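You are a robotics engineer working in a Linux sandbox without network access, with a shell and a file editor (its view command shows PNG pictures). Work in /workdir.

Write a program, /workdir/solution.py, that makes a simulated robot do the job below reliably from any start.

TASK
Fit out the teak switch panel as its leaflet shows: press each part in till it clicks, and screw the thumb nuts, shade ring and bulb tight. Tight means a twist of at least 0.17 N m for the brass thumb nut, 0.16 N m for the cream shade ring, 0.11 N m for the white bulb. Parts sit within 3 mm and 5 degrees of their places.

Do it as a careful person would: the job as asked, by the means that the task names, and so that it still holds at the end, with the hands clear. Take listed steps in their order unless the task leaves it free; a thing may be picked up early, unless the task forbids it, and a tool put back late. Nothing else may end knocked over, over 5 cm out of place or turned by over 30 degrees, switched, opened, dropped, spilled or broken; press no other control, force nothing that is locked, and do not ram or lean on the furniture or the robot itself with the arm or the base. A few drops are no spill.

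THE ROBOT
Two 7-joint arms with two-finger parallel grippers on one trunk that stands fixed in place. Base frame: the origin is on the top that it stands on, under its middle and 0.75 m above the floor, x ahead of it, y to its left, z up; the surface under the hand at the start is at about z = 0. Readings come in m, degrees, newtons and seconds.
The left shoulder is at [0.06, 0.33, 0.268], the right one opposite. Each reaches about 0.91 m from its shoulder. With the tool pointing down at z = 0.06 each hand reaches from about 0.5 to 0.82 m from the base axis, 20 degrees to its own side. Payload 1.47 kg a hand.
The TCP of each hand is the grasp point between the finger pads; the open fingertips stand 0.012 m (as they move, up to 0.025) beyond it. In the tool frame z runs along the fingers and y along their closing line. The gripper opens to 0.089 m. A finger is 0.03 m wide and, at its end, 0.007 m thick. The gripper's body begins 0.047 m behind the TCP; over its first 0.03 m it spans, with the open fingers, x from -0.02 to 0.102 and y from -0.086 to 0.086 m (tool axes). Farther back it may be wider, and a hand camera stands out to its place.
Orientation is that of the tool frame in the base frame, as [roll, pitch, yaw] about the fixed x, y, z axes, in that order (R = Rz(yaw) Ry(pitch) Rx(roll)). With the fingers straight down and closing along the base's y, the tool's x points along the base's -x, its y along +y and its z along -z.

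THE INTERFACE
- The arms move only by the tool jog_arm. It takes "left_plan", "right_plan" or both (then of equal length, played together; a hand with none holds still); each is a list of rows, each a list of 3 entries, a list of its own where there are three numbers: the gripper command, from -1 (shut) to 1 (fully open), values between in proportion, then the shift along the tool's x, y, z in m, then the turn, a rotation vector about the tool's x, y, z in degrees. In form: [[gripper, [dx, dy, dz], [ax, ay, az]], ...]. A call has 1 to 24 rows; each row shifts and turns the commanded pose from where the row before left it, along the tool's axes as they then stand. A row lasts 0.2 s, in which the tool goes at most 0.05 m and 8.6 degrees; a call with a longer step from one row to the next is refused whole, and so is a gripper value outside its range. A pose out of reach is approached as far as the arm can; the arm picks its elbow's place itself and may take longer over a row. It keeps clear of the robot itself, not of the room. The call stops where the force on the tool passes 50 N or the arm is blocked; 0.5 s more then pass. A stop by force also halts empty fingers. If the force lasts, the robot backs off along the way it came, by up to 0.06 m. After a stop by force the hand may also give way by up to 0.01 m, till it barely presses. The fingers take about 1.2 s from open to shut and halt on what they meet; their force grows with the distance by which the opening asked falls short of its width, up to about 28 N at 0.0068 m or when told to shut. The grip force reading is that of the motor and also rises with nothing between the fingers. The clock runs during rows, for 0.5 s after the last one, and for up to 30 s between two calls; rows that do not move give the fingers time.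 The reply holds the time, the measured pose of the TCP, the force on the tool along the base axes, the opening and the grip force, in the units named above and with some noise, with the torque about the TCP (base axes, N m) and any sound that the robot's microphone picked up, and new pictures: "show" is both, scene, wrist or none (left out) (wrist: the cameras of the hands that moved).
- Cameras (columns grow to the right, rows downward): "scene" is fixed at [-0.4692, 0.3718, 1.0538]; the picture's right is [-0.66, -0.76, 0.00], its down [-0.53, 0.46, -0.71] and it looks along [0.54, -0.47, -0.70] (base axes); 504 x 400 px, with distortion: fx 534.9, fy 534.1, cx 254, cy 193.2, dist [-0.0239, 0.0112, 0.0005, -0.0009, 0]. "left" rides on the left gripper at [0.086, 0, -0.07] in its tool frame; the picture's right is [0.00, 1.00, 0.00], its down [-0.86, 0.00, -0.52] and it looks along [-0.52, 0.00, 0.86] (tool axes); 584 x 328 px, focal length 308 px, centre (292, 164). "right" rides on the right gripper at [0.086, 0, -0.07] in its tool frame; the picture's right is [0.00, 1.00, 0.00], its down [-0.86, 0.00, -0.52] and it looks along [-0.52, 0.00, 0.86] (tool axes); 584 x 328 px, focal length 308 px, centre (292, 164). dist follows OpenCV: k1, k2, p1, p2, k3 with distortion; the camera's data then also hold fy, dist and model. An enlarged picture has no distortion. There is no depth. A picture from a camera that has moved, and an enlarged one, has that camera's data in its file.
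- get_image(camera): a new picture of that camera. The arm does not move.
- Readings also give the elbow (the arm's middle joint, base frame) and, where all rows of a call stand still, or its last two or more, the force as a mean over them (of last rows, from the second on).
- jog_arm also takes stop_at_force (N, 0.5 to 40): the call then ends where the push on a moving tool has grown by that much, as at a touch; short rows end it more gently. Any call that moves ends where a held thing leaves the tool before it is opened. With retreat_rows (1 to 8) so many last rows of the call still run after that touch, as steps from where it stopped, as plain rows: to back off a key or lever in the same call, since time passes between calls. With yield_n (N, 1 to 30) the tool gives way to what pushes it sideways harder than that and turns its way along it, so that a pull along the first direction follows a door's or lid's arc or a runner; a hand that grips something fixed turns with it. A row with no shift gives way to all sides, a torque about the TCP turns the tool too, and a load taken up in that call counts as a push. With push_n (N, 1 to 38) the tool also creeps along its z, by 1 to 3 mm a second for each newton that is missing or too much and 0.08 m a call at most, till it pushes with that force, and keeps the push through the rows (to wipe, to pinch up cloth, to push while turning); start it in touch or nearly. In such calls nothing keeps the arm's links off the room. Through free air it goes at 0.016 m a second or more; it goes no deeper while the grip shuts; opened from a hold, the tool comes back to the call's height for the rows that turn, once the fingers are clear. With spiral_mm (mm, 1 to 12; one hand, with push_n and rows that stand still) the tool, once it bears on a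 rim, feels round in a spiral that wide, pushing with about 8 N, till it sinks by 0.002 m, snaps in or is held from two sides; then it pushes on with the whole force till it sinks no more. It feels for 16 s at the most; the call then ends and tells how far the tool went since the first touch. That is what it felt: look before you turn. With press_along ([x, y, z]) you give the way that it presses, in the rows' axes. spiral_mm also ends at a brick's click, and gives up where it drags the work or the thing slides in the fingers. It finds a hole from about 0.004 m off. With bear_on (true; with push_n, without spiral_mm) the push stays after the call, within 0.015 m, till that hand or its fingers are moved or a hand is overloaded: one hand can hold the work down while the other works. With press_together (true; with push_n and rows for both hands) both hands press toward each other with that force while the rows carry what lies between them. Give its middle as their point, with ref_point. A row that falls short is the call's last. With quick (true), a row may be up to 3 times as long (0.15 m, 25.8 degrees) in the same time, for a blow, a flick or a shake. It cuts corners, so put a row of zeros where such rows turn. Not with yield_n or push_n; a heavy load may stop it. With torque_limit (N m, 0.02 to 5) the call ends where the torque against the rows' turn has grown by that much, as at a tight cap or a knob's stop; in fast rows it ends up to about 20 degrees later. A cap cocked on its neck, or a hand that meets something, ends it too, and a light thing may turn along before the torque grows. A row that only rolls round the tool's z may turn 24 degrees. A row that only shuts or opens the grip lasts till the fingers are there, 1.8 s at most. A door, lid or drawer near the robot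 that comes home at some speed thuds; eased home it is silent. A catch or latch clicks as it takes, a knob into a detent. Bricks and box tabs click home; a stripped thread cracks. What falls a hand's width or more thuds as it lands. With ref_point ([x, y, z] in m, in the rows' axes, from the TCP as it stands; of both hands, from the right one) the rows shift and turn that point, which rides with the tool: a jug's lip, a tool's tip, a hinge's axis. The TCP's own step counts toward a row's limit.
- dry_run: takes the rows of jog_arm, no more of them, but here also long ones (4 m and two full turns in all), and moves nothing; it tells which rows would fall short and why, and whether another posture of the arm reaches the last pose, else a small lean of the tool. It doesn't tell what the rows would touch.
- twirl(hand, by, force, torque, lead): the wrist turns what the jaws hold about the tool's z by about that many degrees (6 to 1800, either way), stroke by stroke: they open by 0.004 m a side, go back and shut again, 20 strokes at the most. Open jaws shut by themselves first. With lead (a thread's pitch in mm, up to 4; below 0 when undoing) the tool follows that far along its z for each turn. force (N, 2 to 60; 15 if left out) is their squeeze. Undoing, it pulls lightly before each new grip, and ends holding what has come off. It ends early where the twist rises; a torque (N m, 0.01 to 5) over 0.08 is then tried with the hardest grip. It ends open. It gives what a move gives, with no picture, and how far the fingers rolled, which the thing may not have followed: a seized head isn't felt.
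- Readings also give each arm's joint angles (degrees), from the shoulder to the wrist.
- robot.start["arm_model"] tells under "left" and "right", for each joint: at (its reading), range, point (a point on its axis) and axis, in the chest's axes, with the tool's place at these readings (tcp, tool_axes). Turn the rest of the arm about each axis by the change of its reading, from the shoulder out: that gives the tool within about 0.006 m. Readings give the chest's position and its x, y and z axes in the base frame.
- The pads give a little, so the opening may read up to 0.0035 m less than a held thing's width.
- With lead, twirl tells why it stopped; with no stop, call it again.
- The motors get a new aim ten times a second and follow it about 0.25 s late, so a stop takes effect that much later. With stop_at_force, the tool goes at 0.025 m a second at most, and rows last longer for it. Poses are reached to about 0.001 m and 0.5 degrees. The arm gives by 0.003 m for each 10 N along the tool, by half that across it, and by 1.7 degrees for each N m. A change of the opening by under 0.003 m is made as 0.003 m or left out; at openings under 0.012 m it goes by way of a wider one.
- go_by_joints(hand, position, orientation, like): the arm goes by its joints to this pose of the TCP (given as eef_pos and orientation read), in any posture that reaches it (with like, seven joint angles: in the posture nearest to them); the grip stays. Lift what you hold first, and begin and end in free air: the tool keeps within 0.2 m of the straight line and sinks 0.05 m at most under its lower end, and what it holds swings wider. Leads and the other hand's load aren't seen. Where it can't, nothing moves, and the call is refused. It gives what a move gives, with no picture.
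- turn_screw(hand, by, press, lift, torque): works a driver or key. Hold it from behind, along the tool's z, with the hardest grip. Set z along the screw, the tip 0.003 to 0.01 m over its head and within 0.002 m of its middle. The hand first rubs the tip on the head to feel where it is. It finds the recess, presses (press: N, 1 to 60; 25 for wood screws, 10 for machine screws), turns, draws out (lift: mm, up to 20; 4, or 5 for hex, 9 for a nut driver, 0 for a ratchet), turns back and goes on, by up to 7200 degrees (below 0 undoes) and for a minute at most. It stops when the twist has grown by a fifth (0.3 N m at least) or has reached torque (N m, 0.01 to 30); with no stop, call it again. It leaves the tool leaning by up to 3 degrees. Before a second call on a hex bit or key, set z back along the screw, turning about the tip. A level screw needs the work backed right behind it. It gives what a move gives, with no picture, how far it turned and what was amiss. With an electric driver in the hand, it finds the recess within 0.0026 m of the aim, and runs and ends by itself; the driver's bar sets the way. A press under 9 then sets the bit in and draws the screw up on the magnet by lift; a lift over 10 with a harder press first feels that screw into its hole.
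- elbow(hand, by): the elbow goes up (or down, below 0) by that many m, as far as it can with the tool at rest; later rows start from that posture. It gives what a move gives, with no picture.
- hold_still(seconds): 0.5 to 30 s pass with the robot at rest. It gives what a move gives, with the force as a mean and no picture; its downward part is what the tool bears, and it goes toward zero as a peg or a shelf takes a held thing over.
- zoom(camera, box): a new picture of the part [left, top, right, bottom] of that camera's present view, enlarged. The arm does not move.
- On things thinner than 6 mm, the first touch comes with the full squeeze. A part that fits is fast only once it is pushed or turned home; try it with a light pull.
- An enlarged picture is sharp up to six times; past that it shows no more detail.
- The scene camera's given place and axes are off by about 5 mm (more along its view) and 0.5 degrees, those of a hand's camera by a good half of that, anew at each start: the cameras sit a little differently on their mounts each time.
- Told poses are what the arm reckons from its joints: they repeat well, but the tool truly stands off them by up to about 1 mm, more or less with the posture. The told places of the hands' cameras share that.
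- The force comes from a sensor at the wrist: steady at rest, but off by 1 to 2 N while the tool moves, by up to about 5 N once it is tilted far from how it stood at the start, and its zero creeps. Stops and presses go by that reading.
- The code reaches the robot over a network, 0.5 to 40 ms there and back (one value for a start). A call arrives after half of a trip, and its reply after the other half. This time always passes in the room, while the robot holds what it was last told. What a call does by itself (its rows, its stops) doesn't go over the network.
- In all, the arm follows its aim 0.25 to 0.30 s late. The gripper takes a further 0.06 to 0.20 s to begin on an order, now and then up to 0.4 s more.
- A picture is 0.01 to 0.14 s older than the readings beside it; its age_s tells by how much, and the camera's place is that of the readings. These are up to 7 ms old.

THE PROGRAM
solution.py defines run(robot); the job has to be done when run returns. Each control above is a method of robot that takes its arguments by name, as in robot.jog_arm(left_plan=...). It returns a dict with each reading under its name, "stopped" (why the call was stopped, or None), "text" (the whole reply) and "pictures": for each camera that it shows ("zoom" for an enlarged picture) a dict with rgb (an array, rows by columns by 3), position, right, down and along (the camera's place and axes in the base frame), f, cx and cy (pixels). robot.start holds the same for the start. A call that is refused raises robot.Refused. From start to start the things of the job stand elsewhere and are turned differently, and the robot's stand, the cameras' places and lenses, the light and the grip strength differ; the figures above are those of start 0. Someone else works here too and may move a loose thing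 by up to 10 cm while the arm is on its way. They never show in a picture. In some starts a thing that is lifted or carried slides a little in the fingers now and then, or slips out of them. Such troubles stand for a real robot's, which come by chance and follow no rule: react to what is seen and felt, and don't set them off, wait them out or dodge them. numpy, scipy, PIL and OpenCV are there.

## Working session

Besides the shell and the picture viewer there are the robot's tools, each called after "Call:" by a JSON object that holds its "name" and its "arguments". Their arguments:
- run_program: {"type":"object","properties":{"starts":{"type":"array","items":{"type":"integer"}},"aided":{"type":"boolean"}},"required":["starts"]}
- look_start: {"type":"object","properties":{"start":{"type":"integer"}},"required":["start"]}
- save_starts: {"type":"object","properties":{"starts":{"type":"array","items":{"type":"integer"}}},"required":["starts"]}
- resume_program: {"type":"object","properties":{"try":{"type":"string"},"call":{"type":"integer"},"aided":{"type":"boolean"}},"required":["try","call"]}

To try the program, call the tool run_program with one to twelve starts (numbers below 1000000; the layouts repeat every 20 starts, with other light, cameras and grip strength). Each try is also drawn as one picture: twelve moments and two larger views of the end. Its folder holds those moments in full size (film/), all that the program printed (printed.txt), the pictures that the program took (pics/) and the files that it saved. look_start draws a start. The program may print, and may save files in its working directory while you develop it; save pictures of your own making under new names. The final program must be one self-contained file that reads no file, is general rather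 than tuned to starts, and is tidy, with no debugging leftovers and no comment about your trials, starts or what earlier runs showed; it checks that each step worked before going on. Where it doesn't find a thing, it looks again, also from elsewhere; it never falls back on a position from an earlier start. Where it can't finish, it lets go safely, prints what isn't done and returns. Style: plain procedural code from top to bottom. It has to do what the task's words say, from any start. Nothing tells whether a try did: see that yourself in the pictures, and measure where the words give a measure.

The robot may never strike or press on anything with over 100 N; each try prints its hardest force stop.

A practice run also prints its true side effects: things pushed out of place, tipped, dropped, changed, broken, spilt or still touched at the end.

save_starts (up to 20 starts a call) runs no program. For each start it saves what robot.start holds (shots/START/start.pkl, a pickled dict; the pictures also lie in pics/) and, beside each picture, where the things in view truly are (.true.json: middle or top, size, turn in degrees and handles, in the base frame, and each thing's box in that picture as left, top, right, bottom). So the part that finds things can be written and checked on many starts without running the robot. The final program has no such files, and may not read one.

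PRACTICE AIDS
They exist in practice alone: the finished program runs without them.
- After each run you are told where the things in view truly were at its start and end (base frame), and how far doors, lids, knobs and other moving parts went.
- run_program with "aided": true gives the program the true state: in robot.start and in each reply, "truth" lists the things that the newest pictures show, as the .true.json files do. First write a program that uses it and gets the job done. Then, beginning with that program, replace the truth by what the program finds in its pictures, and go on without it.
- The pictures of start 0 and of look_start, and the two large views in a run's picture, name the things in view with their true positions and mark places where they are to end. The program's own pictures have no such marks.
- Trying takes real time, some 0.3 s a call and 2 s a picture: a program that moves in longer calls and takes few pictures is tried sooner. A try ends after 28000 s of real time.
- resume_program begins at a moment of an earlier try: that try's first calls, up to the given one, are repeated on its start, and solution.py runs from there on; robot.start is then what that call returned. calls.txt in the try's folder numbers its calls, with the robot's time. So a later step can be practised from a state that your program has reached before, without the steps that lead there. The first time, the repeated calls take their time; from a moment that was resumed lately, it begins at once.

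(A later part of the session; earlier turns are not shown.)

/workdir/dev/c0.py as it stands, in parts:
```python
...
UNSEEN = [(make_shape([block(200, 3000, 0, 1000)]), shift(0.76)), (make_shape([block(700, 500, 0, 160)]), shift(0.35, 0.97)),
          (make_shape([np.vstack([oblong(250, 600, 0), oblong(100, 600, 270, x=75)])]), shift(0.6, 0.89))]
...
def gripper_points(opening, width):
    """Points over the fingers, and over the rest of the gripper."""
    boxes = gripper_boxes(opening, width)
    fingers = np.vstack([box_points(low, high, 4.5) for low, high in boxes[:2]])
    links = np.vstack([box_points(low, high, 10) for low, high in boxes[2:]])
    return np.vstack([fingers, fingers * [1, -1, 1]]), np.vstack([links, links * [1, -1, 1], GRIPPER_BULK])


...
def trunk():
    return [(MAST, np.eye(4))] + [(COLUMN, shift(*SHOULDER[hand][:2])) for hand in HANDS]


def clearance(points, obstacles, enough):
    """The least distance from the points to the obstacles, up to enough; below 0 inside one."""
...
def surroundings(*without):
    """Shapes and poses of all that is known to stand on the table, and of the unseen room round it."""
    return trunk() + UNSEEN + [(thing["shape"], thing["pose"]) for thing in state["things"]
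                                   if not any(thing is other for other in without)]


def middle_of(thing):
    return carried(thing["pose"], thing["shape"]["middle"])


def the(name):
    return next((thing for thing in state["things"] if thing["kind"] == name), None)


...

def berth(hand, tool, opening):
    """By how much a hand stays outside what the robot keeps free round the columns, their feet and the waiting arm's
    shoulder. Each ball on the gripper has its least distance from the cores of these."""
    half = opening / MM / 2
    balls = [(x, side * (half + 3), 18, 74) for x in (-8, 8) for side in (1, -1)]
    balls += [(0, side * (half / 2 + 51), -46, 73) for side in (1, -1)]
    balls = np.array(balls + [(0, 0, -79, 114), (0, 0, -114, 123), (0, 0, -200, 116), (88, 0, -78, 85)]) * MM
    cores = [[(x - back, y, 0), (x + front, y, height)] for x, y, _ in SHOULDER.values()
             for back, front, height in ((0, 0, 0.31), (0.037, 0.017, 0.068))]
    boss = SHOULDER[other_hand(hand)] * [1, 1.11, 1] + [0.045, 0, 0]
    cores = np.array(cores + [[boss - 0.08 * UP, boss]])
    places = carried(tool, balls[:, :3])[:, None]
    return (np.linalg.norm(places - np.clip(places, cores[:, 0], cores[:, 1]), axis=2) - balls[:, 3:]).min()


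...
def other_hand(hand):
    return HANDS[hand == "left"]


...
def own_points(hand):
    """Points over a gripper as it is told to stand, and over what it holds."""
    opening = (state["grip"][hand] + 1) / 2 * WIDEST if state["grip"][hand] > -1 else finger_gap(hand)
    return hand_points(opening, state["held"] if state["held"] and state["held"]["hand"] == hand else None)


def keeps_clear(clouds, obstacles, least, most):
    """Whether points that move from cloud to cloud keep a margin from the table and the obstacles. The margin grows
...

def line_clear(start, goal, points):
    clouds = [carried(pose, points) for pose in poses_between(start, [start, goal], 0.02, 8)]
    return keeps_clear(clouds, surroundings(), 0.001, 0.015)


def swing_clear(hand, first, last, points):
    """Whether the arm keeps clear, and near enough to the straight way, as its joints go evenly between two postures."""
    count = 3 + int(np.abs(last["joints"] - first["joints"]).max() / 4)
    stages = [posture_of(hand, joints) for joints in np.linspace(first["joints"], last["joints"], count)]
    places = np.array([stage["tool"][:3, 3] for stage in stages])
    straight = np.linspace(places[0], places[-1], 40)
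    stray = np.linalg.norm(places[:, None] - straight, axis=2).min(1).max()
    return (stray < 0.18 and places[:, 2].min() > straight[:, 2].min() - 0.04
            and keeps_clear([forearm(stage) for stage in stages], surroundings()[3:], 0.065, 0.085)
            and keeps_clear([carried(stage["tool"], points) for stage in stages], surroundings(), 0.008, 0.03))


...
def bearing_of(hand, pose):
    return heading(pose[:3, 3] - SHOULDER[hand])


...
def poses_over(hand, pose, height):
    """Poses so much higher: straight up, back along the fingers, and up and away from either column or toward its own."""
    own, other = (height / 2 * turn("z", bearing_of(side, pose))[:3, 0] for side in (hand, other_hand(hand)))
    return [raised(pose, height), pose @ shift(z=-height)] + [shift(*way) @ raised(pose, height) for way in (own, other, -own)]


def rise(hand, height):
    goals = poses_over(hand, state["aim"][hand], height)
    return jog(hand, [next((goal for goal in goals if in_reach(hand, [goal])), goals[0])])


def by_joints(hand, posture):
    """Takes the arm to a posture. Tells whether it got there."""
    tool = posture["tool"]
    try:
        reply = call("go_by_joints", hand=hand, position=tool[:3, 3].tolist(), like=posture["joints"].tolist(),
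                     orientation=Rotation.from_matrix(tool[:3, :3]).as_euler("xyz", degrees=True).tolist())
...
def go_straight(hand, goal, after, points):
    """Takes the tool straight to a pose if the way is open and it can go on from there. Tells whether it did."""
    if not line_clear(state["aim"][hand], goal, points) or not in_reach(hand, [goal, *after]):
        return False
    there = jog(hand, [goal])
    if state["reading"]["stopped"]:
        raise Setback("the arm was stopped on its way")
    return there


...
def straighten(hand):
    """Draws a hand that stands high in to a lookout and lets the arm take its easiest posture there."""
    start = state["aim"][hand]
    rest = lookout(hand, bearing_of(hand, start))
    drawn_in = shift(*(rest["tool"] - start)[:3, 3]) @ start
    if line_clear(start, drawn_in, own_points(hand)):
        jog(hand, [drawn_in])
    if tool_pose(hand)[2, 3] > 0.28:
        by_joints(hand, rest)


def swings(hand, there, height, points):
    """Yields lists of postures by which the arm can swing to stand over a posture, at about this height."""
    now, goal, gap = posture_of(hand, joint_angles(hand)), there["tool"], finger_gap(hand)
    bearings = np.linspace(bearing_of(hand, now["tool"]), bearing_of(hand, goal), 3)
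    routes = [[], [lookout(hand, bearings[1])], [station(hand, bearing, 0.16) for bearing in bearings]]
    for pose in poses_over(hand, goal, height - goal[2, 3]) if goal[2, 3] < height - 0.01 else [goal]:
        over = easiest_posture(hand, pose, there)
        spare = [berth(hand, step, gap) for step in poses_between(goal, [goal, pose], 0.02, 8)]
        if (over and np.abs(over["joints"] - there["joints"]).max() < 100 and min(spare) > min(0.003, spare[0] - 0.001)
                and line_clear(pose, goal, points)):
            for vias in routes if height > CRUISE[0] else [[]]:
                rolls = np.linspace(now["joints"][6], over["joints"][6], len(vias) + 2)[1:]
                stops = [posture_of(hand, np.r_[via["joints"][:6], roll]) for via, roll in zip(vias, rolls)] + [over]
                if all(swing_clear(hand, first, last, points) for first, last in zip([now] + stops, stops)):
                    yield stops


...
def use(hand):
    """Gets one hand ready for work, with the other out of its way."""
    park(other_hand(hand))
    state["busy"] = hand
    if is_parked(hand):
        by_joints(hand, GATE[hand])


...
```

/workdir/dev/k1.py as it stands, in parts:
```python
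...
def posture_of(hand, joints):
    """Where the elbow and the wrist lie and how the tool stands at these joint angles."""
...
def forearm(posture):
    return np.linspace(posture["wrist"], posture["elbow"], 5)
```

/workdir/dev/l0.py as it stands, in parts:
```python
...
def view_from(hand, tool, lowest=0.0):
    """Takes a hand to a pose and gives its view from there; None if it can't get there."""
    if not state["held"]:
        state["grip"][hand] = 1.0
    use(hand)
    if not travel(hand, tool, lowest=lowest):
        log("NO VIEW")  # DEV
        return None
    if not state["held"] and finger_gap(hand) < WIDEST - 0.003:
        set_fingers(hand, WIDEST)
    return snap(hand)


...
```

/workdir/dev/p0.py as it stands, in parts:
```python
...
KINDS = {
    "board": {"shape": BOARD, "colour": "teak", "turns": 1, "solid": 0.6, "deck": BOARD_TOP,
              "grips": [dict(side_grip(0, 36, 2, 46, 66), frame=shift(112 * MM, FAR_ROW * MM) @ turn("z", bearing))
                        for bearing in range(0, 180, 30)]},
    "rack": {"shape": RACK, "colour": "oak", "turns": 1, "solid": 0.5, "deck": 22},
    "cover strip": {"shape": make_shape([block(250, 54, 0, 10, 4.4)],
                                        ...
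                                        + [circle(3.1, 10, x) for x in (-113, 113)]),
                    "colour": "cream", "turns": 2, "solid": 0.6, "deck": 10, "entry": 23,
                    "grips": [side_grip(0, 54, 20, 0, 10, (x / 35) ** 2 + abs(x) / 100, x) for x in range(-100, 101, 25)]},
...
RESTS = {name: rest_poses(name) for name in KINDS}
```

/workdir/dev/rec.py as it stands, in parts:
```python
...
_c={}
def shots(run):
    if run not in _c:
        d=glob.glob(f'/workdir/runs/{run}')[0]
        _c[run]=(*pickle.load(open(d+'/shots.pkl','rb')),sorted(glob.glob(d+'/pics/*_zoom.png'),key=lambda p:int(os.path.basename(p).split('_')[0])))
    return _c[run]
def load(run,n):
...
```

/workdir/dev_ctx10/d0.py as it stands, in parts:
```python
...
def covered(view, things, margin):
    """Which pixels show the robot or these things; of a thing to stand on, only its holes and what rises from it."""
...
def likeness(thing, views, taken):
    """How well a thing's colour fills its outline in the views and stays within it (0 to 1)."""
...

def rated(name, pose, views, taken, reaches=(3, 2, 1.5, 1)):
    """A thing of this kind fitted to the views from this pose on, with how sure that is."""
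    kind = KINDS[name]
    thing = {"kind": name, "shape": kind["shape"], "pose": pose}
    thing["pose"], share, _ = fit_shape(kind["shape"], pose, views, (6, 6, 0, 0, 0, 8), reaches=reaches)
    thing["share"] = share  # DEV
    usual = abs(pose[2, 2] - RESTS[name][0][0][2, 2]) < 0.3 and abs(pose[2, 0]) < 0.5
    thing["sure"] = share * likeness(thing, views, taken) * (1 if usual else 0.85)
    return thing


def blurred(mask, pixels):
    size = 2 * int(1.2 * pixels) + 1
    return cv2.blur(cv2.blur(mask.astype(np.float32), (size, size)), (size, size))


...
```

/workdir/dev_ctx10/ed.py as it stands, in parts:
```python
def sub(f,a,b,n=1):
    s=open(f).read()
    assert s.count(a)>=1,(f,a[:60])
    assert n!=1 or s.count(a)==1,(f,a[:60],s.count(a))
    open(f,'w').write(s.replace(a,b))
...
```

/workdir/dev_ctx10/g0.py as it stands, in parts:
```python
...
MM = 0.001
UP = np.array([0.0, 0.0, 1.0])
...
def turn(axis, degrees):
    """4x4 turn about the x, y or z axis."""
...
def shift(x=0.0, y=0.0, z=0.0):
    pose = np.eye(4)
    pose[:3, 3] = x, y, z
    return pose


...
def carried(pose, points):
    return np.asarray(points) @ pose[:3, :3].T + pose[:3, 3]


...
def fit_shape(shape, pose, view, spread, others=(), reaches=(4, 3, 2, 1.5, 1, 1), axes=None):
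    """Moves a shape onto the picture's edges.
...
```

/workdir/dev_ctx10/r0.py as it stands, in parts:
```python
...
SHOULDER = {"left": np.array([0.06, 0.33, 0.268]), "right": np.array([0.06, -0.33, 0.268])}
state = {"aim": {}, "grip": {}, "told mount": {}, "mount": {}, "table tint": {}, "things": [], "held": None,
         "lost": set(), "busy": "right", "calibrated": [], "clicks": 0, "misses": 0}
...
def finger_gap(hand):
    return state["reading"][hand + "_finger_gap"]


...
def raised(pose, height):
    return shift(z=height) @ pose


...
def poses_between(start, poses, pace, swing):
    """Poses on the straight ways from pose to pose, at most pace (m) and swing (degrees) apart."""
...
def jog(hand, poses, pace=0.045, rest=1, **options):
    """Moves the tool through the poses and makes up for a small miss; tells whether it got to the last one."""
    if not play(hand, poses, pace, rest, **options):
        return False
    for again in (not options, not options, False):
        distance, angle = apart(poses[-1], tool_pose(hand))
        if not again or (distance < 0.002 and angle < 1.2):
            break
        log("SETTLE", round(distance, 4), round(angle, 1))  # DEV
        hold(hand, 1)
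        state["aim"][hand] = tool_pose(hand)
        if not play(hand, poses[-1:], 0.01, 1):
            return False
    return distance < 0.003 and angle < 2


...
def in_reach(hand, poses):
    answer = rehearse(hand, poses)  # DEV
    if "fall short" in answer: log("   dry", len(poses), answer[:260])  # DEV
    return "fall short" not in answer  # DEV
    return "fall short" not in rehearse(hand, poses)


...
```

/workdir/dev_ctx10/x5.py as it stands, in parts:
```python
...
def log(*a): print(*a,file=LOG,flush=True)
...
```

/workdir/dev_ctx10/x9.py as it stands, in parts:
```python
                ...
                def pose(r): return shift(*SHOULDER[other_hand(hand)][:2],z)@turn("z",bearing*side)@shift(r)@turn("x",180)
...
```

```bash
cd /workdir/dev; cat rec.py | head -60; OMP_NUM_THREADS=1 python3 rec.py r 044_start143 50 57 58 60 63 71
```

```text
import pickle,glob,sys,os
import numpy as np
from PIL import Image
np.set_printoptions(precision=3,suppress=True,linewidth=200,legacy='1.25')
import g1
import j0
from j0 import *
def verbose():
    import l0,d0,c0,r0
    for m in (j0,l0,d0,c0,r0): m.log=print
def unbrief(t):
    t=dict(t)
    t['shape']=KINDS[t['kind']]['shape'] if t['kind'] in KINDS else make_shape([t['shape']])
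    t['guesses']=[t]
    return t
_c={}
def shots(run):
    if run not in _c:
        d=glob.glob(f'/workdir/runs/{run}')[0]
        _c[run]=(*pickle.load(open(d+'/shots.pkl','rb')),sorted(glob.glob(d+'/pics/*_zoom.png'),key=lambda p:int(os.path.basename(p).split('_')[0])))
    return _c[run]
def load(run,n):
    S,ex,files=shots(run); sh=S[n]
    state.update({k:v for k,v in ex.items()})
    state['mount']=dict(sh['mount']); state['table tint']=dict(sh['tint']); state['lost']=set(sh.get('lost',[]))
    state['things']=[unbrief(t) for t in sh['things']]
    state['held']=sh['held'] and dict(sh['held'],thing=unbrief(sh['held']['thing']))
    state['busy']=sh['hand']
    pic=dict(sh,rgb=np.array(Image.open(files[n]).convert('RGB')))
    return make_view(pic,sh['hand'],sh['tool'],sh['gap'])
def draw(img,view,shape,pose,colour,k,others=()):
    p,d=seen_edges(shape,pose,view,others,spacing=3)
    for u,v in pixels_of(view,carried(pose,p)): cv2.circle(img,(int((u+.5)*k),int((v+.5)*k)),1,colour,-1)
def picture(view,k=2,things=True,held=True,extra=()):
    img=cv2.resize(view['rgb'],None,fx=k,fy=k,interpolation=cv2.INTER_CUBIC)
    hid=list(view['robot'])
    h=state['held']
    if h: hid.append((h['thing']['shape'],view['tool']@inverse(h['hold'])))
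    if things:
        for t in state['things']: draw(img,view,t['shape'],t['pose'],(0,255,255) if 'seat' in t else (255,255,0),k,hid+[(o['shape'],o['pose']) for o in state['things'] if o is not t and o['kind'] in KINDS])
    if h and held: draw(img,view,h['thing']['shape'],view['tool']@inverse(h['hold']),(255,0,255),k,view['robot'])
    for sh,po,c in extra: draw(img,view,sh,po,c,k,view['robot'])
    return img
def save(imgs,cols=2,name='/workdir/tmp/o.png'):
    h=max(i.shape[0] for i in imgs); w=max(i.shape[1] for i in imgs)
    imgs=[np.pad(i,((0,h-i.shape[0]),(0,w-i.shape[1]),(0,0))) for i in imgs]
    while len(imgs)%cols: imgs.append(imgs[0]*0)
    Image.fromarray(np.vstack([np.hstack(imgs[i:i+cols]) for i in range(0,len(imgs),cols)])).save(name)
if __name__=='__main__':
    mode,run=sys.argv[1:3]; verbose(); out=[]
    for n in map(int,sys.argv[3:]):
        v=load(run,n)
        k=v['rgb'].shape[1]/584
        if 'f' in mode:
            if state['held']: fit_held(v)
            follow_board(v)
        z=2/k if 'c' in mode else 1.1/k
        img=picture(v,z,things='r' not in mode,held='r' not in mode)
        if 'c' in mode: img=img[220:656,334:834]
        out.append(img)
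```

View /workdir/tmp/o.png

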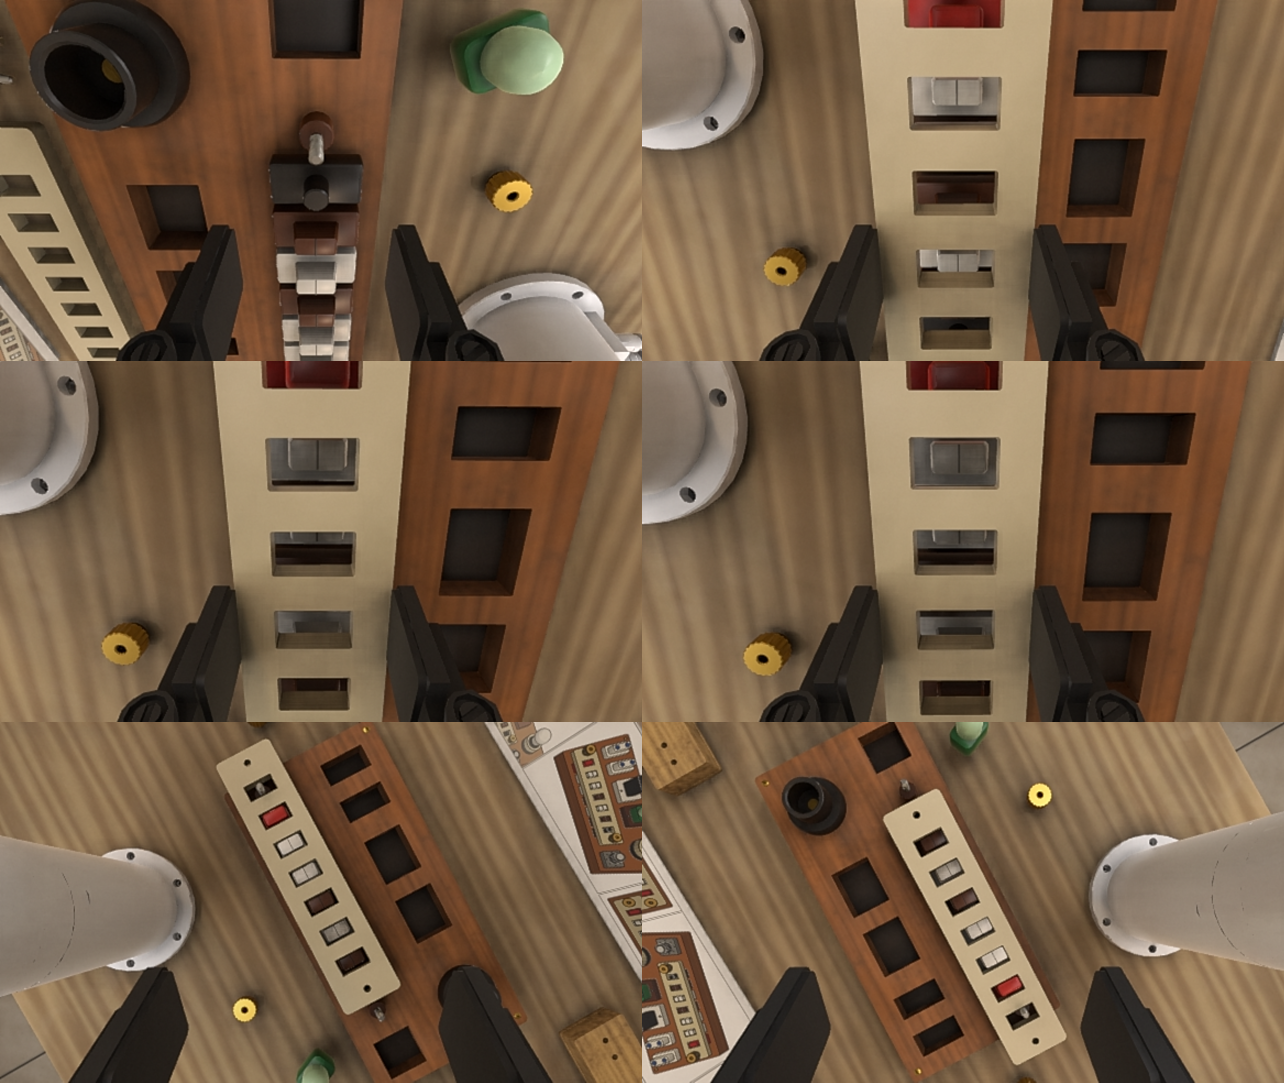

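```bash
cd /workdir; sed -n 581,628p runs/044_start143/log.txt | grep -v "^  t" | cut -c1-200; grep -n "cover strip" runs/044_start143/log.txt | head -5 | cut -c1-200; cd dev;  OMP_NUM_THREADS=1 python3 rec.py x 044_start143 51 52 53 54 55 56; python3 - <<'E'
from rec import *
S,ex,f=shots('044_start143')
for n in (2,3,4,5,51,52,53,54,55,56):
    print(n,[ (t.get('name'),t.get('middle') or t.get('top'),t.get('turn')) for t in S[n].get('truth',[]) if 'strip' in str(t.get('name'))], [np.round(t['pose'][:3,3],4) for t in S[n]['things'] if t['kind']=='cover strip'])
E
```

```text
===== ('cover strip', (-30, -45, 46)) 460 53
SHOT 51
SHOT 52
SPOT [ 0.412 -0.567  0.015] ('charger', 0.5)
REHEARSED right 4.1 True
AWAY charger right seat False c4.1 w36 o52 s0/0 a0 [ 0.412 -0.567  0.011] [ 0.489 -0.161  0.011]
SHOT 53
HOVER charger sure 0.73 share 0.76 [-0.34  1.52  0.  ] 3.1
SHOT 54
HELD charger [ 0.06 -0.31  0.11] [ 0. -0. -0.] 0.71 1
SHOT 55
REHEARSED right 3.6 True
PLAN cover strip right seat True c3.6 w54 o70 s12/12 a0 [ 0.419 -0.43   0.005] [ 0.233 -0.418  0.046]
SHOT 56
HOVER cover strip sure 0.77 share 0.79 [-0.126  0.26   0.   ] 0.0
173:THING cover strip [ 0.419 -0.43   0.005] 1.0 0.67 
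581:===== ('cover strip', (-30, -45, 46)) 460 53
624:PLAN cover strip right seat True c3.6 w54 o70 s12/12 a0 [ 0.419 -0.43   0.005] [ 0.233 -0.418  0.046]
627:HOVER cover strip sure 0.77 share 0.79 [-0.126  0.26   0.   ] 0.0
637:HELD cover strip [ 0.7  -0.09  0.35] [ 0.   0.3 -0. ] 0.9 1
2 [('cream cover strip', None, None)] []
3 [('cream cover strip', None, None)] []
4 [('cream cover strip', None, None)] []
5 [('cream cover strip', None, None)] []
51 [('cream cover strip', None, None)] [array([ 0.419, -0.43 ,  0.   ])]
52 [('cream cover strip', None, None)] [array([ 0.419, -0.43 ,  0.   ])]
53 [('cream cover strip', None, None)] [array([ 0.419, -0.43 ,  0.   ])]
54 [('cream cover strip', None, None)] [array([ 0.419, -0.43 ,  0.   ])]
55 [('cream cover strip', None, None)] [array([ 0.419, -0.43 ,  0.   ])]
56 [('cream cover strip', None, None)] [array([ 0.419, -0.43 ,  0.   ])]
```

View /workdir/tmp/o.png

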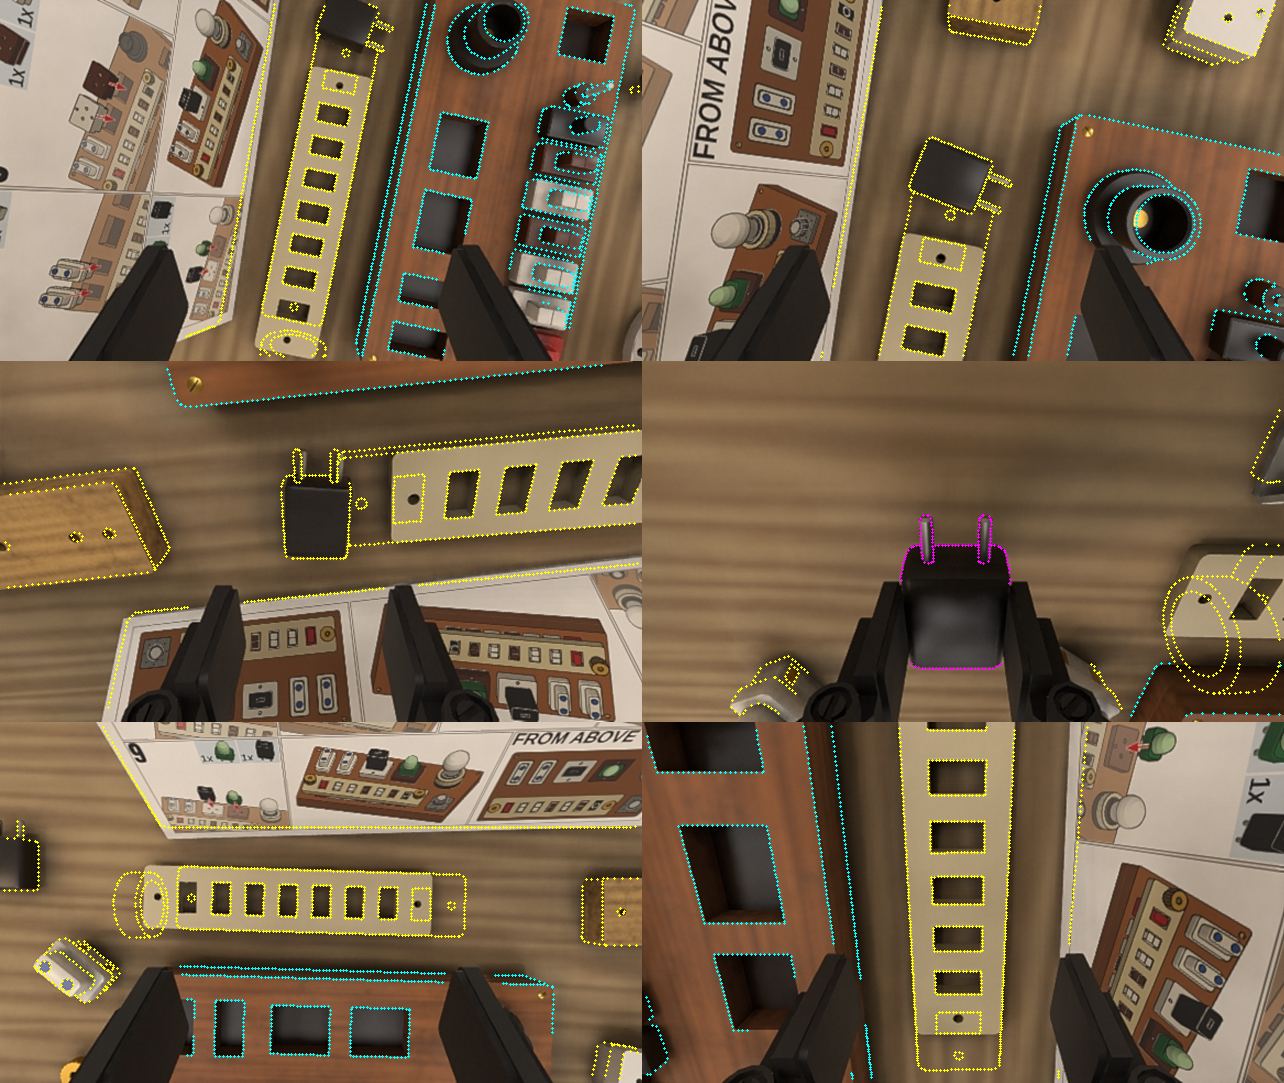

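```bash
cd /workdir/dev; cat x5.py; cat > t36.py <<'E'
from rec import *
import re,sys
for d in sorted(glob.glob('/workdir/runs/04[234]_*')):
    run=os.path.basename(d)
    if not os.path.exists(d+'/shots.pkl'): continue
    txt=open(d+'/log.txt').read()
    m=re.search(r"===== \('cover strip'.*?HOVER cover strip",txt,re.S)
    if not m: continue
    ns=[int(x) for x in re.findall(r"SHOT (\d+)",m.group(0))]
    out=[]
    for n in (ns[0],ns[-1]):
        v=load(run,n); s=the('cover strip')
        if not s: continue
        others=[o for o in state['things'] if o is not s and o['kind']!='clutter']
        tk=[~v['open']] if n==ns[0] else [covered(v,others,1)]
        out.append([round(float(rated('cover strip',s['pose']@shift(k*0.029),[v],tk,(6,4,3,2,1.5,1))['sure']),2) for k in (-1,0,1)])
    print(run,out)
    shots(run); import rec; rec._c.clear()
E
OMP_NUM_THREADS=1 python3 t36.py
```

```text
import pickle,time
np.set_printoptions(precision=3,suppress=True,linewidth=200,legacy='1.25')
LOG=open('log.txt','w')
def log(*a): print(*a,file=LOG,flush=True)
def trace(control,a):
    r=state['reading']
    h=a.get('hand') or ('left' if 'left_plan' in a else 'right')
    extra=[l[:330] for l in r['text'].split('\n') if not l.startswith(('left_','right_','chest','clock','stops so')) and 'joints allow' not in l and 'force on the tool changed' not in l]
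    f=lambda v,n=1:' '.join(f'{x:.{n}f}' for x in v)
    opt={k:v for k,v in a.items() if k not in('hand','left_plan','right_plan','position','orientation','like','press_along')}
    log(f"  t{r['clock']:.0f}",control[:3],h[0],f(np.array(r[h+'_eef_pos'])*1000),'|',f(r[h+'_orientation']),'F',f(r[h+'_wrist_force']),'T',f(r[h+'_wrist_torque'],2),'g',r[h+'_finger_gap'],r[h+'_grasp_force'],'q',f(r[h+'_joint angles'],0),opt or '','STOP' if r['stopped'] else '',extra or '')
SHOTS=[]
def brief(t): return {k:(v if k!='shape' else v['points'] if t['kind'] not in KINDS else None) for k,v in t.items() if k!='guesses'}
def keep_shot(reply,view):
    held=state['held']; picture=dict(reply['pictures']['zoom'],truth=reply.get('truth'))
    if not SHOTS: log('KEYS',list(reply))
    SHOTS.append(dict({k:v for k,v in picture.items() if k!='rgb'},hand=view['hand'],tool=view['tool'],gap=finger_gap(view['hand']),mount=dict(state['mount']),tint=dict(state['table tint']),lost=list(state['lost']),
        things=[brief(t) for t in state['things']],held=held and dict(held,thing=brief(held['thing'])),clock=state['reading']['clock']))
    log('SHOT',len(SHOTS)-1)
    if len(SHOTS)%10==0: dump()
def dump(): pickle.dump((SHOTS,{k:state.get(k) for k in('bare','top','calibrated','told mount')}),open('shots.pkl','wb'))
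def log_plan(tag,th,p): log(tag,th['kind'],p['hand'],f"seat {p['seating']} c{p['cost']:.1f} w{p['width']*1000:.0f} o{p['opening']*1000:.0f} s{slant(pick_pose(th['pose'],p)):.0f}/{slant(p['goal']@p['hold']):.0f} a{p['askew']}",middle_of(th),p['goal'][:3,3])
def log_things():
    for t in state['things']: log('THING',t['kind'],middle_of(t),round(t['pose'][2,2],1),round(t.get('sure',0),2),(t['shape']['high']-t['shape']['low']) if t['kind'] not in KINDS else '')
042_start101 [[0.73, 0.95, 0.72], [0.62, 0.9, 0.66]]
042_start102 [[0.72, 0.96, 0.73], [0.79, 0.94, 0.83]]
042_start103 [[0.74, 0.95, 0.73], [0.69, 0.9, 0.6]]
042_start105 [[0.72, 0.96, 0.74], [0.79, 0.93, 0.88]]
042_start106 [[0.73, 0.96, 0.73], [0.62, 0.94, 0.69]]
042_start107 [[0.71, 0.92, 0.7], [0.76, 0.89, 0.78]]
042_start108 [[0.64, 0.89, 0.74], [0.8, 0.89, 0.78]]
042_start109 [[0.71, 0.93, 0.7], [0.62, 0.9, 0.69]]
042_start111 [[0.71, 0.95, 0.72], [0.76, 0.93, 0.79]]
042_start113 [[0.74, 0.97, 0.73], [0.76, 0.96, 0.79]]
043_start120 [[0.71, 0.92, 0.7], [0.81, 0.96, 0.89]]
043_start124 [[0.74, 0.98, 0.75], [0.82, 0.97, 0.84]]
043_start125 [[0.75, 0.98, 0.76], [0.76, 0.9, 0.84]]
043_start126 [[0.71, 0.94, 0.71], [0.78, 0.92, 0.8]]
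043_start127 [[0.68, 0.88, 0.67], [0.68, 0.82, 0.69]]
043_start130 [[0.74, 0.93, 0.73], [0.8, 0.94, 0.82]]
043_start134 [[0.7, 0.92, 0.73], [0.82, 0.97, 0.84]]
043_start135 [[0.7, 0.91, 0.75], [0.79, 0.91, 0.77]]
043_start137 [[0.74, 0.96, 0.73], [0.75, 0.9, 0.85]]
043_start139 [[0.74, 0.97, 0.74], [0.81, 0.96, 0.89]]
044_start120 [[0.73, 0.92, 0.69], [0.81, 0.95, 0.89]]
044_start141 [[0.74, 0.96, 0.73], [0.78, 0.88, 0.79]]
044_start142 [[0.7, 0.93, 0.71], [0.79, 0.9, 0.82]]
044_start143 [[0.63, 0.73, 0.95], [0.76, 0.77, 0.93]]
044_start146 [[0.75, 0.98, 0.75], [0.83, 0.97, 0.85]]
044_start148 [[0.65, 0.91, 0.76], [0.77, 0.93, 0.81]]
044_start149 [[0.72, 0.94, 0.71], [0.78, 0.92, 0.8]]
044_start151 [[0.74, 0.98, 0.74], [0.68, 0.82, 0.71]]
044_start152 [[0.72, 0.93, 0.71], [0.84, 0.95, 0.81]]
044_start153 [[0.75, 0.98, 0.74], [0.77, 0.96, 0.81]]
044_start156 [[0.74, 0.97, 0.73], [0.81, 0.95, 0.83]]
044_start158 [[0.69, 0.91, 0.7], [0.84, 0.94, 0.79]]
```

```bash
cd /workdir; for r in 044_start146:108[0-9] 042_start102:10\(8[6-9]\|9[0-6]\) 042_start107:12\(8[6-9]\|9[0-4]\) 043_start127:10\(8[6-9]\|9[01]\) 044_start148:209[3-8]; do echo $r; grep -E "^  t(${r#*:}) " runs/${r%%:*}/log.txt | sed -E "s/'hardest[^']*'//; s/ T [-0-9. ]+ g / g /" | cut -c1-210; done; grep -m2 "go_ r.* -7[0-9][0-9]\.[0-9] 30" runs/044_start146/log.txt | cut -c1-200
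```

```text
044_start146:108[0-9]
  t1080 jog l 229.3 -326.9 150.2 | 179.9 0.1 -74.5 F 0.1 -0.7 0.2 g 0.0316 0.1 q 66 49 17 59 -13 74 7   
  t1081 jog l 229.5 -326.8 149.7 | 179.9 0.2 -74.5 F 0.1 -0.8 0.3 g 0.0316 0.1 q 66 49 17 59 -13 74 7   
  t1083 jog l 239.3 -323.0 202.5 | -179.5 0.5 -74.3 F 11.2 9.5 -7.3 g 0.0848 0.0 q 67 49 16 50 -13 83 5   ['the right upper arm leant on something, up to 14 N']
  t1084 jog l 238.6 -324.0 206.0 | 180.0 0.0 -74.6 F 9.8 8.2 -4.5 g 0.0869 0.0 q 67 49 17 51 -13 82 5   ['the right upper arm leant on something, up to 14 N']
  t1085 jog l 236.8 -324.5 207.5 | 179.7 0.4 -74.7 F 17.2 13.3 -7.3 g 0.0852 0.0 q 67 49 17 49 -12 83 5   ['the right upper arm leant on something, up to 20 N']
  t1086 jog l 236.8 -324.5 207.5 | 179.7 0.4 -74.7 F 17.1 13.3 -7.5 g 0.0852 0.2 q 67 49 17 49 -12 83 5   ['the right upper arm leant on something, up to 20 N']
  t1086 jog l 236.0 -324.8 208.0 | 179.6 -0.2 -74.2 F 23.3 17.9 -9.4 g 0.084 0.1 q 67 48 17 51 -12 82 6   ['the right upper arm leant on something, up to 29 N']
  t1088 jog l 228.2 -322.6 229.4 | 178.8 -1.3 -74.5 F -0.2 -0.8 4.9 g 0.0887 0.1 q 66 46 18 52 -12 82 6  STOP ['the right upper arm leant on something, up to 27 N', 'stopped in row 2 (left hand): the arm was bl
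042_start102:10(8[6-9]|9[0-6])
  t1086 jog l 228.6 -331.9 150.9 | -179.9 0.0 -36.3 F -0.2 0.3 0.3 g 0.0316 0.0 q 71 50 9 57 -7 74 42   
  t1087 jog l 228.7 -331.8 150.5 | -179.9 0.1 -36.3 F -0.2 0.3 0.2 g 0.0316 0.0 q 71 50 9 57 -7 74 42   
  t1089 jog l 231.6 -330.0 208.0 | -179.8 0.2 -35.6 F 3.5 -0.3 -1.3 g 0.0881 0.0 q 71 50 9 46 -7 84 42   ['the right upper arm leant on something, up to 6 N']
  t1090 jog l 231.6 -330.0 208.0 | -179.8 0.3 -35.6 F 3.4 -0.2 -1.2 g 0.0881 0.1 q 71 50 9 46 -7 84 42   
  t1091 jog l 230.8 -331.3 209.9 | -179.7 0.3 -35.5 F 6.4 -0.3 -1.7 g 0.0876 0.1 q 72 51 9 44 -7 85 43   ['the right upper arm leant on something, up to 6 N']
  t1092 jog l 230.7 -331.4 209.9 | -179.7 0.3 -35.5 F 6.3 -0.3 -1.7 g 0.0876 0.1 q 72 51 9 44 -7 85 43   ['the right upper arm leant on something, up to 6 N']
  t1093 jog l 229.9 -331.0 209.8 | -179.8 0.8 -35.6 F 9.1 -5.8 -2.3 g 0.0881 0.0 q 72 52 9 43 -7 86 42   ['the right upper arm leant on something, up to 12 N']
  t1095 go_ l 265.9 84.8 360.0 | -179.9 -0.1 -54.2 F 0.0 0.3 0.7 g 0.0883 0.0 q 48 -30 1 123 0 87 -5   ['the right upper arm leant on something, up to 24 N']
042_start107:12(8[6-9]|9[0-4])
  t1286 jog l 233.7 -325.7 209.5 | -179.7 0.4 -35.8 F 2.2 -0.8 -1.9 g 0.088 0.1 q 70 49 11 48 -8 84 42   
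  t1287 jog l 233.7 -325.6 209.5 | -179.6 0.3 -35.8 F 2.1 -0.7 -1.5 g 0.088 0.0 q 70 49 11 48 -8 84 42   
  t1288 jog l 233.3 -325.2 209.6 | -179.6 0.4 -35.6 F 2.7 -2.1 -1.6 g 0.0884 0.0 q 70 49 11 48 -8 84 43   ['the right upper arm leant on something, up to 5 N']
  t1289 jog l 233.3 -325.2 209.6 | -179.6 0.5 -35.6 F 3.0 -2.1 -1.5 g 0.0884 0.0 q 70 49 11 48 -8 84 43   ['the right upper arm leant on something, up to 4 N']
  t1290 jog l 233.7 -326.5 209.6 | -179.7 -0.2 -35.7 F 5.3 -2.7 -2.4 g 0.088 0.1 q 70 49 11 49 -8 83 43   ['the right upper arm leant on something, up to 6 N']
  t1293 go_ l 515.6 91.6 209.9 | -179.9 -31.1 -80.1 F -0.6 -0.1 -0.3 g 0.0884 0.0 q 1 1 18 126 40 45 -88   ['the right upper arm leant on something, up to 10 N']
  t1294 jog l 515.4 90.6 142.9 | 180.0 -31.1 -80.1 F -0.4 0.0 -0.1 g 0.0884 0.0 q 2 8 19 129 44 35 -94   
043_start127:10(8[6-9]|9[01])
  t1086 jog l 233.6 -326.5 152.0 | 180.0 0.2 -38.0 F -0.9 0.3 0.8 g 0.0315 0.0 q 69 49 11 58 -9 74 41   
  t1088 jog l 234.9 -325.6 208.8 | -179.8 0.5 -37.6 F 2.2 -0.5 -0.1 g 0.0885 0.0 q 70 49 11 48 -8 84 41   ['the right upper arm leant on something, up to 4 N']
  t1090 go_ l 265.9 85.0 359.6 | -179.9 -0.3 -82.3 F -0.8 0.1 0.9 g 0.0888 0.2 q 51 -30 -1 124 -0 87 -32   ['the right upper arm leant on something, up to 8 N']
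044_start148:209[3-8]
  t2093 jog r 353.8 -58.7 83.8 | -179.8 -52.4 178.8 F 1.3 -0.2 10.4 g 0.0359 28.0 q 19 35 11 101 19 91 -156 {'push_n': 12, 'yield_n': 1}  
  t2095 jog r 354.6 -58.9 79.3 | 179.8 -53.1 179.2 F 0.5 -2.0 18.1 g 0.0359 28.1 q 19 36 11 100 19 92 -156 {'push_n': 19, 'yield_n': 1}  ['heard: snap']
  t2096 jog r 354.6 -59.0 79.3 | 179.7 -53.0 179.3 F 0.6 -0.6 1.2 g 0.044 0.1 q 19 36 11 100 18 92 -156   ['the right wrist leant on something, up to 4 N']
  t2097 jog r 351.8 -59.0 132.5 | -179.8 -52.6 178.9 F 0.6 -0.6 1.3 g 0.044 0.1 q 18 30 12 100 19 97 -154   
  t2098 jog r 351.8 -58.8 132.5 | -179.8 -52.7 178.9 F 0.5 -0.5 1.2 g 0.044 0.2 q 18 30 12 100 19 97 -154   
  t6 go_ r -273.3 -728.4 300.0 | 179.9 0.0 -130.0 F 0.1 0.1 0.0 T -0.02 0.01 0.00 g 0.0887 0.0 q -133 8 3 95 -1 77 0   
  t1248 go_ r -275.0 -727.9 300.3 | -179.7 0.2 -129.9 F 0.4 -0.1 -0.2 T 0.05 0.07 -0.01 g 0.0887 0.1 q -133 8 3 95 -0 77 -0   
```

```bash
cd /workdir/dev; grep -n -B32 "wrist leant" ../runs/044_start148/log.txt | grep -E "SHOT|PLAN|LINE|HELD" | cut -c1-150; python3 - <<'E'
from rec import *
import re
txt=open('/workdir/runs/044_start148/log.txt').read()
n=int(re.findall(r"SHOT (\d+)",txt[:txt.index('wrist leant')])[-1])
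v=load('044_start148',n)
p=posture_of('right',np.array([19,36,11,100,18,92,-156.]))
print(n,p['tool'][:3,3],p['tool'][:3,2],p['wrist'],p['elbow'])
pts=carried(p['tool'],np.vstack(gripper_points(0.044,0.036)))
for t in state['things']:
    c=clearance(pts,[(t['shape'],t['pose'])],0.2); d=clearance(forearm(p),[(t['shape'],t['pose'])],0.3)
    if c<0.04 or d<0.13: print(t['kind'],middle_of(t),round(c,4),round(d,4), t['shape']['low'],t['shape']['high'])
for s,po in trunk()+UNSEEN: print(round(clearance(pts,[(s,po)],0.3),3),round(clearance(forearm(p),[(s,po)],0.3),3))
E
```

```text
1572-PLAN charger right seat True c7.6 w36 o52 s40/50 a0 [ 0.193 -0.445  0.011] [ 0.324 -0.059  0.03 ]
1574-SHOT 138
1584-SHOT 139
1585-HELD charger [6.5  0.31 5.89] [-0.  -0.7  0. ] 0.77 100
1587-LINE [  8.085  -0.357 -24.792] 0.77
1590-SHOT 140
1591-HELD charger [-0.89 -0.1   0.91] [ 0.  -0.1  0. ] 0.65 100
1593-LINE [-0.064  0.662  1.642] 0.3
140 [ 0.355 -0.062  0.082] [-0.798  0.006 -0.603] [ 0.51  -0.094  0.286] [ 0.259 -0.251  0.475]
board [ 0.284 -0.096  0.034] 0.0212 0.253 [-0.165 -0.08   0.   ] [0.165 0.08  0.068]
stand [ 0.593 -0.088  0.13 ] -0.0005 0.1022 [ 0.468 -0.299  0.   ] [0.718 0.124 0.26 ]
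fuse carrier [ 0.324 -0.002  0.037] 0.0199 0.253 [-0.014 -0.026  0.   ] [0.014 0.026 0.044]
white socket [ 0.323 -0.059  0.031] 0.0087 0.2405 [-0.026 -0.023  0.   ] [0.026 0.023 0.03 ]
brown socket [ 0.322 -0.123  0.031] 0.0089 0.2405 [-0.026 -0.023  0.   ] [0.026 0.023 0.03 ]
0.28 0.3
0.3 0.3
0.294 0.145
0.081 0.15
0.3 0.3
0.3 0.3
```

```bash
cd /workdir/dev; cp -r /workdir/dev /workdir/dev_ctx11 2>/dev/null; python3 - <<'E'
from ed import *
sub('p0.py','''"colour": "cream", "turns": 2, "solid": 0.6, "deck": 10, "entry": 23,''','''"colour": "cream", "turns": 2, "solid": 0.6, "deck": 10, "entry": 23, "repeats": (0, -29, 29),''')
s=open('d0.py').read()
a=s.index('def rated('); b=s.index('def blurred(')
s=s[:a]+'''def rated(name, pose, views, taken, reaches=(3, 2, 1.5, 1)):
    """A thing of this kind fitted to the views from this pose on, with how sure that is. One with a row of like windows
    is also tried a window further either way."""
    kind, things = KINDS[name], []
    usual = abs(pose[2, 2] - RESTS[name][0][0][2, 2]) < 0.3 and abs(pose[2, 0]) < 0.5
    for along in kind.get("repeats", [0]):
        fitted, share, _ = fit_shape(kind["shape"], pose @ shift(along * MM), views, (6, 6, 0, 0, 0, 8), reaches=reaches)
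        thing = {"kind": name, "shape": kind["shape"], "pose": fitted}
        thing["share"] = share  # DEV
        things.append(dict(thing, sure=share * likeness(thing, views, taken) * (1 if usual else 0.85)))
    return max(things, key=lambda thing: thing["sure"])


'''+s[b:]
open('d0.py','w').write(s)

sub('c0.py','''def berth(hand, tool, opening):
    """By how much a hand stays outside what the robot keeps free round the columns, their feet and the waiting arm's
    shoulder. Each ball on the gripper has its least distance from the cores of these."""''','''def waiting_shoulder(hand):
    """The middle of the housing that the other arm turns toward this hand while it waits."""
    return SHOULDER[other_hand(hand)] * [1, 1.11, 1] + [0.045, 0, 0]


def link_room(hand, tool, opening):
    """How far the fingers' links, which the robot itself leaves out of account, stay from the waiting arm's shoulder."""
    side = min(opening / 2 + 0.051, 0.087)
    corners = carried(tool, list(itertools.product((-0.02, 0.02), (-side, side), (-0.05, -0.08))))
    return np.linalg.norm(corners - waiting_shoulder(hand), axis=1).min() - 0.072


def links_clear(hand, tools):
    rooms = [link_room(hand, tool, finger_gap(hand)) for tool in tools]
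    return min(rooms) > min(0, rooms[0] - 0.001)


def berth(hand, tool, opening):
    """By how much a hand stays outside what is kept free round the columns, their feet and the waiting arm's shoulder.
    Each ball on the gripper has its least distance from the cores of these."""''')
sub('c0.py','''    boss = SHOULDER[other_hand(hand)] * [1, 1.11, 1] + [0.045, 0, 0]
    cores = np.array(cores + [[boss - 0.08 * UP, boss]])
    places = carried(tool, balls[:, :3])[:, None]
    return (np.linalg.norm(places - np.clip(places, cores[:, 0], cores[:, 1]), axis=2) - balls[:, 3:]).min()
''','''    cores = np.array(cores + [[waiting_shoulder(hand) - 0.08 * UP, waiting_shoulder(hand)]])
    places = carried(tool, balls[:, :3])[:, None]
    spare = np.linalg.norm(places - np.clip(places, cores[:, 0], cores[:, 1]), axis=2) - balls[:, 3:]
    return min(spare.min(), link_room(hand, tool, opening))
''')
sub('c0.py','''def line_clear(start, goal, points):
    clouds = [carried(pose, points) for pose in poses_between(start, [start, goal], 0.02, 8)]
    return keeps_clear(clouds, surroundings(), 0.001, 0.015)
''','''def line_clear(hand, start, goal, points):
    tools = poses_between(start, [start, goal], 0.02, 8)
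    return links_clear(hand, tools) and keeps_clear([carried(tool, points) for tool in tools], surroundings(), 0.001, 0.015)
''')
sub('c0.py','''    return (stray < 0.18 and places[:, 2].min() > straight[:, 2].min() - 0.04
''','''    return (stray < 0.18 and places[:, 2].min() > straight[:, 2].min() - 0.04
            and links_clear(hand, [stage["tool"] for stage in stages])
''')
sub('c0.py','''    """Poses so much higher: straight up, back along the fingers, and up and away from either column or toward its own."""
    own, other = (height / 2 * turn("z", bearing_of(side, pose))[:3, 0] for side in (hand, other_hand(hand)))
    return [raised(pose, height), pose @ shift(z=-height)] + [shift(*way) @ raised(pose, height) for way in (own, other, -own)]


def rise(hand, height):
    goals = poses_over(hand, state["aim"][hand], height)
    return jog(hand, [next((goal for goal in goals if in_reach(hand, [goal])), goals[0])])
''','''    """Poses so much higher: straight up, back along the fingers, and up and away from either column or toward its own."""
    own, other = (height / 2 * turn("z", bearing_of(side, pose))[:3, 0] for side in (hand, other_hand(hand)))
    aside = [shift(*way) @ raised(pose, height) for way in (own, other, other - own, -own)]
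    return [raised(pose, height), pose @ shift(z=-height)] + aside


def rise(hand, height):
    """Lifts the tool by the first way that the robot's own body leaves open; if there is none, only till it touches."""
    start = state["aim"][hand]
    for goal in poses_over(hand, start, height):
        if links_clear(hand, poses_between(start, [start, goal], 0.02, 8)) and in_reach(hand, [goal]):
            return jog(hand, [goal])
    log("RISE guarded")  # DEV
    return jog(hand, [raised(start, height)], stop_at_force=5)
''')
sub('c0.py','line_clear(state["aim"][hand], goal, points)','line_clear(hand, state["aim"][hand], goal, points)')
sub('c0.py','line_clear(start, drawn_in, own_points(hand))','line_clear(hand, start, drawn_in, own_points(hand))')
sub('c0.py','and line_clear(pose, goal, points)','and line_clear(hand, pose, goal, points)')
sub('l0.py','''    if not state["held"]:
        state["grip"][hand] = 1.0
    use(hand)''','''    use(hand)''')
sub('r0.py','''        if not again or (distance < 0.002 and angle < 1.2):''','''        if not again or (distance < 0.002 and angle < 1.2) or "leant on" in state["reading"]["text"]:''')
E
grep -n "line_clear" *.py | grep -v "^t[0-9]" | cut -c1-140; cd ..; sed -n '/^SETBACK thumb nut the fingers met/,+0p' runs/044_start158/log.txt; grep -n -B14 -m1 "SETBACK thumb nut the fingers met" runs/044_start158/log.txt | sed -E "s/ T [-0-9. ]+ g / g /" | cut -c1-260
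```

```text
c0.py:175:def line_clear(hand, start, goal, points):
c0.py:243:    if not line_clear(hand, state["aim"][hand], goal, points) or not in_reach(hand, [goal, *after]):
c0.py:262:    if line_clear(hand, start, drawn_in, own_points(hand)):
c0.py:277:                and line_clear(hand, pose, goal, points)):
SETBACK thumb nut the fingers met something at the thumb nut
SETBACK thumb nut the fingers met something at the thumb nut
915-  t1246 jog r 115.7 -645.2 359.6 | -179.9 -0.1 -79.7 F 0.0 -0.2 -0.2 g 0.0884 0.1 q -77 -30 -2 123 -1 87 1   
916-  t1249 go_ r -273.0 -728.5 299.6 | 179.7 -0.1 -130.0 F 0.2 -0.2 -0.2 g 0.0884 0.0 q -126 8 -4 96 0 76 -0   
917-  t1250 go_ l 116.8 644.1 359.9 | -179.8 -0.3 80.0 F -1.0 -0.7 -0.6 g 0.0889 0.1 q -78 -31 -2 124 -1 87 1   
918-  t1252 jog l 115.9 644.9 360.2 | -180.0 -0.2 80.0 F -1.2 -0.7 -0.4 g 0.0396 0.0 q -78 -30 -2 124 -1 87 1   
919-REHEARSED left 3.4 True
920-  t1254 go_ l 248.5 267.6 150.3 | -179.8 0.0 -29.9 F -1.0 -0.7 -0.1 g 0.0396 0.2 q -4 -62 24 172 22 70 -31   
921-  t1255 jog l 247.8 267.8 109.1 | -180.0 0.0 -29.8 F -1.0 -0.5 -0.4 g 0.0396 0.1 q -2 -57 27 177 26 60 -30   
922-PLAN thumb nut left seat True c3.4 w24 o40 s0/0 a0 [0.248 0.268 0.009] [ 0.246 -0.332  0.056]
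923-  t1256 jog l 247.9 267.8 109.2 | -180.0 0.0 -29.8 F -1.1 -0.7 -0.3 g 0.0396 0.2 q -2 -57 27 177 26 60 -30   
924-SHOT 77
925-HOVER thumb nut sure 0.87 share 0.87 [ 0.399 -0.432  0.   ] 0.6
926-  t1257 jog l 248.6 268.1 66.6 | 179.9 0.1 -30.3 F -1.3 -0.4 -0.5 g 0.0396 0.0 q 3 -45 24 181 24 44 -27   
927-  t1258 jog l 248.5 268.0 64.4 | 180.0 -0.1 -30.3 F -1.1 -0.5 -0.6 g 0.0396 0.1 q 4 -45 24 181 25 44 -27 {'stop_at_force': 5}  ["left hand out of reach, approached as far as the arm can: row 1 (row 1: the arm would meet the robot's body; short by 0.031 m a
928-  t1259 jog l 248.6 267.5 114.7 | 180.0 -0.2 -30.3 F -0.8 -0.4 -0.2 g 0.0396 0.1 q 2 -57 21 176 20 60 -27   
929:SETBACK thumb nut the fingers met something at the thumb nut
```

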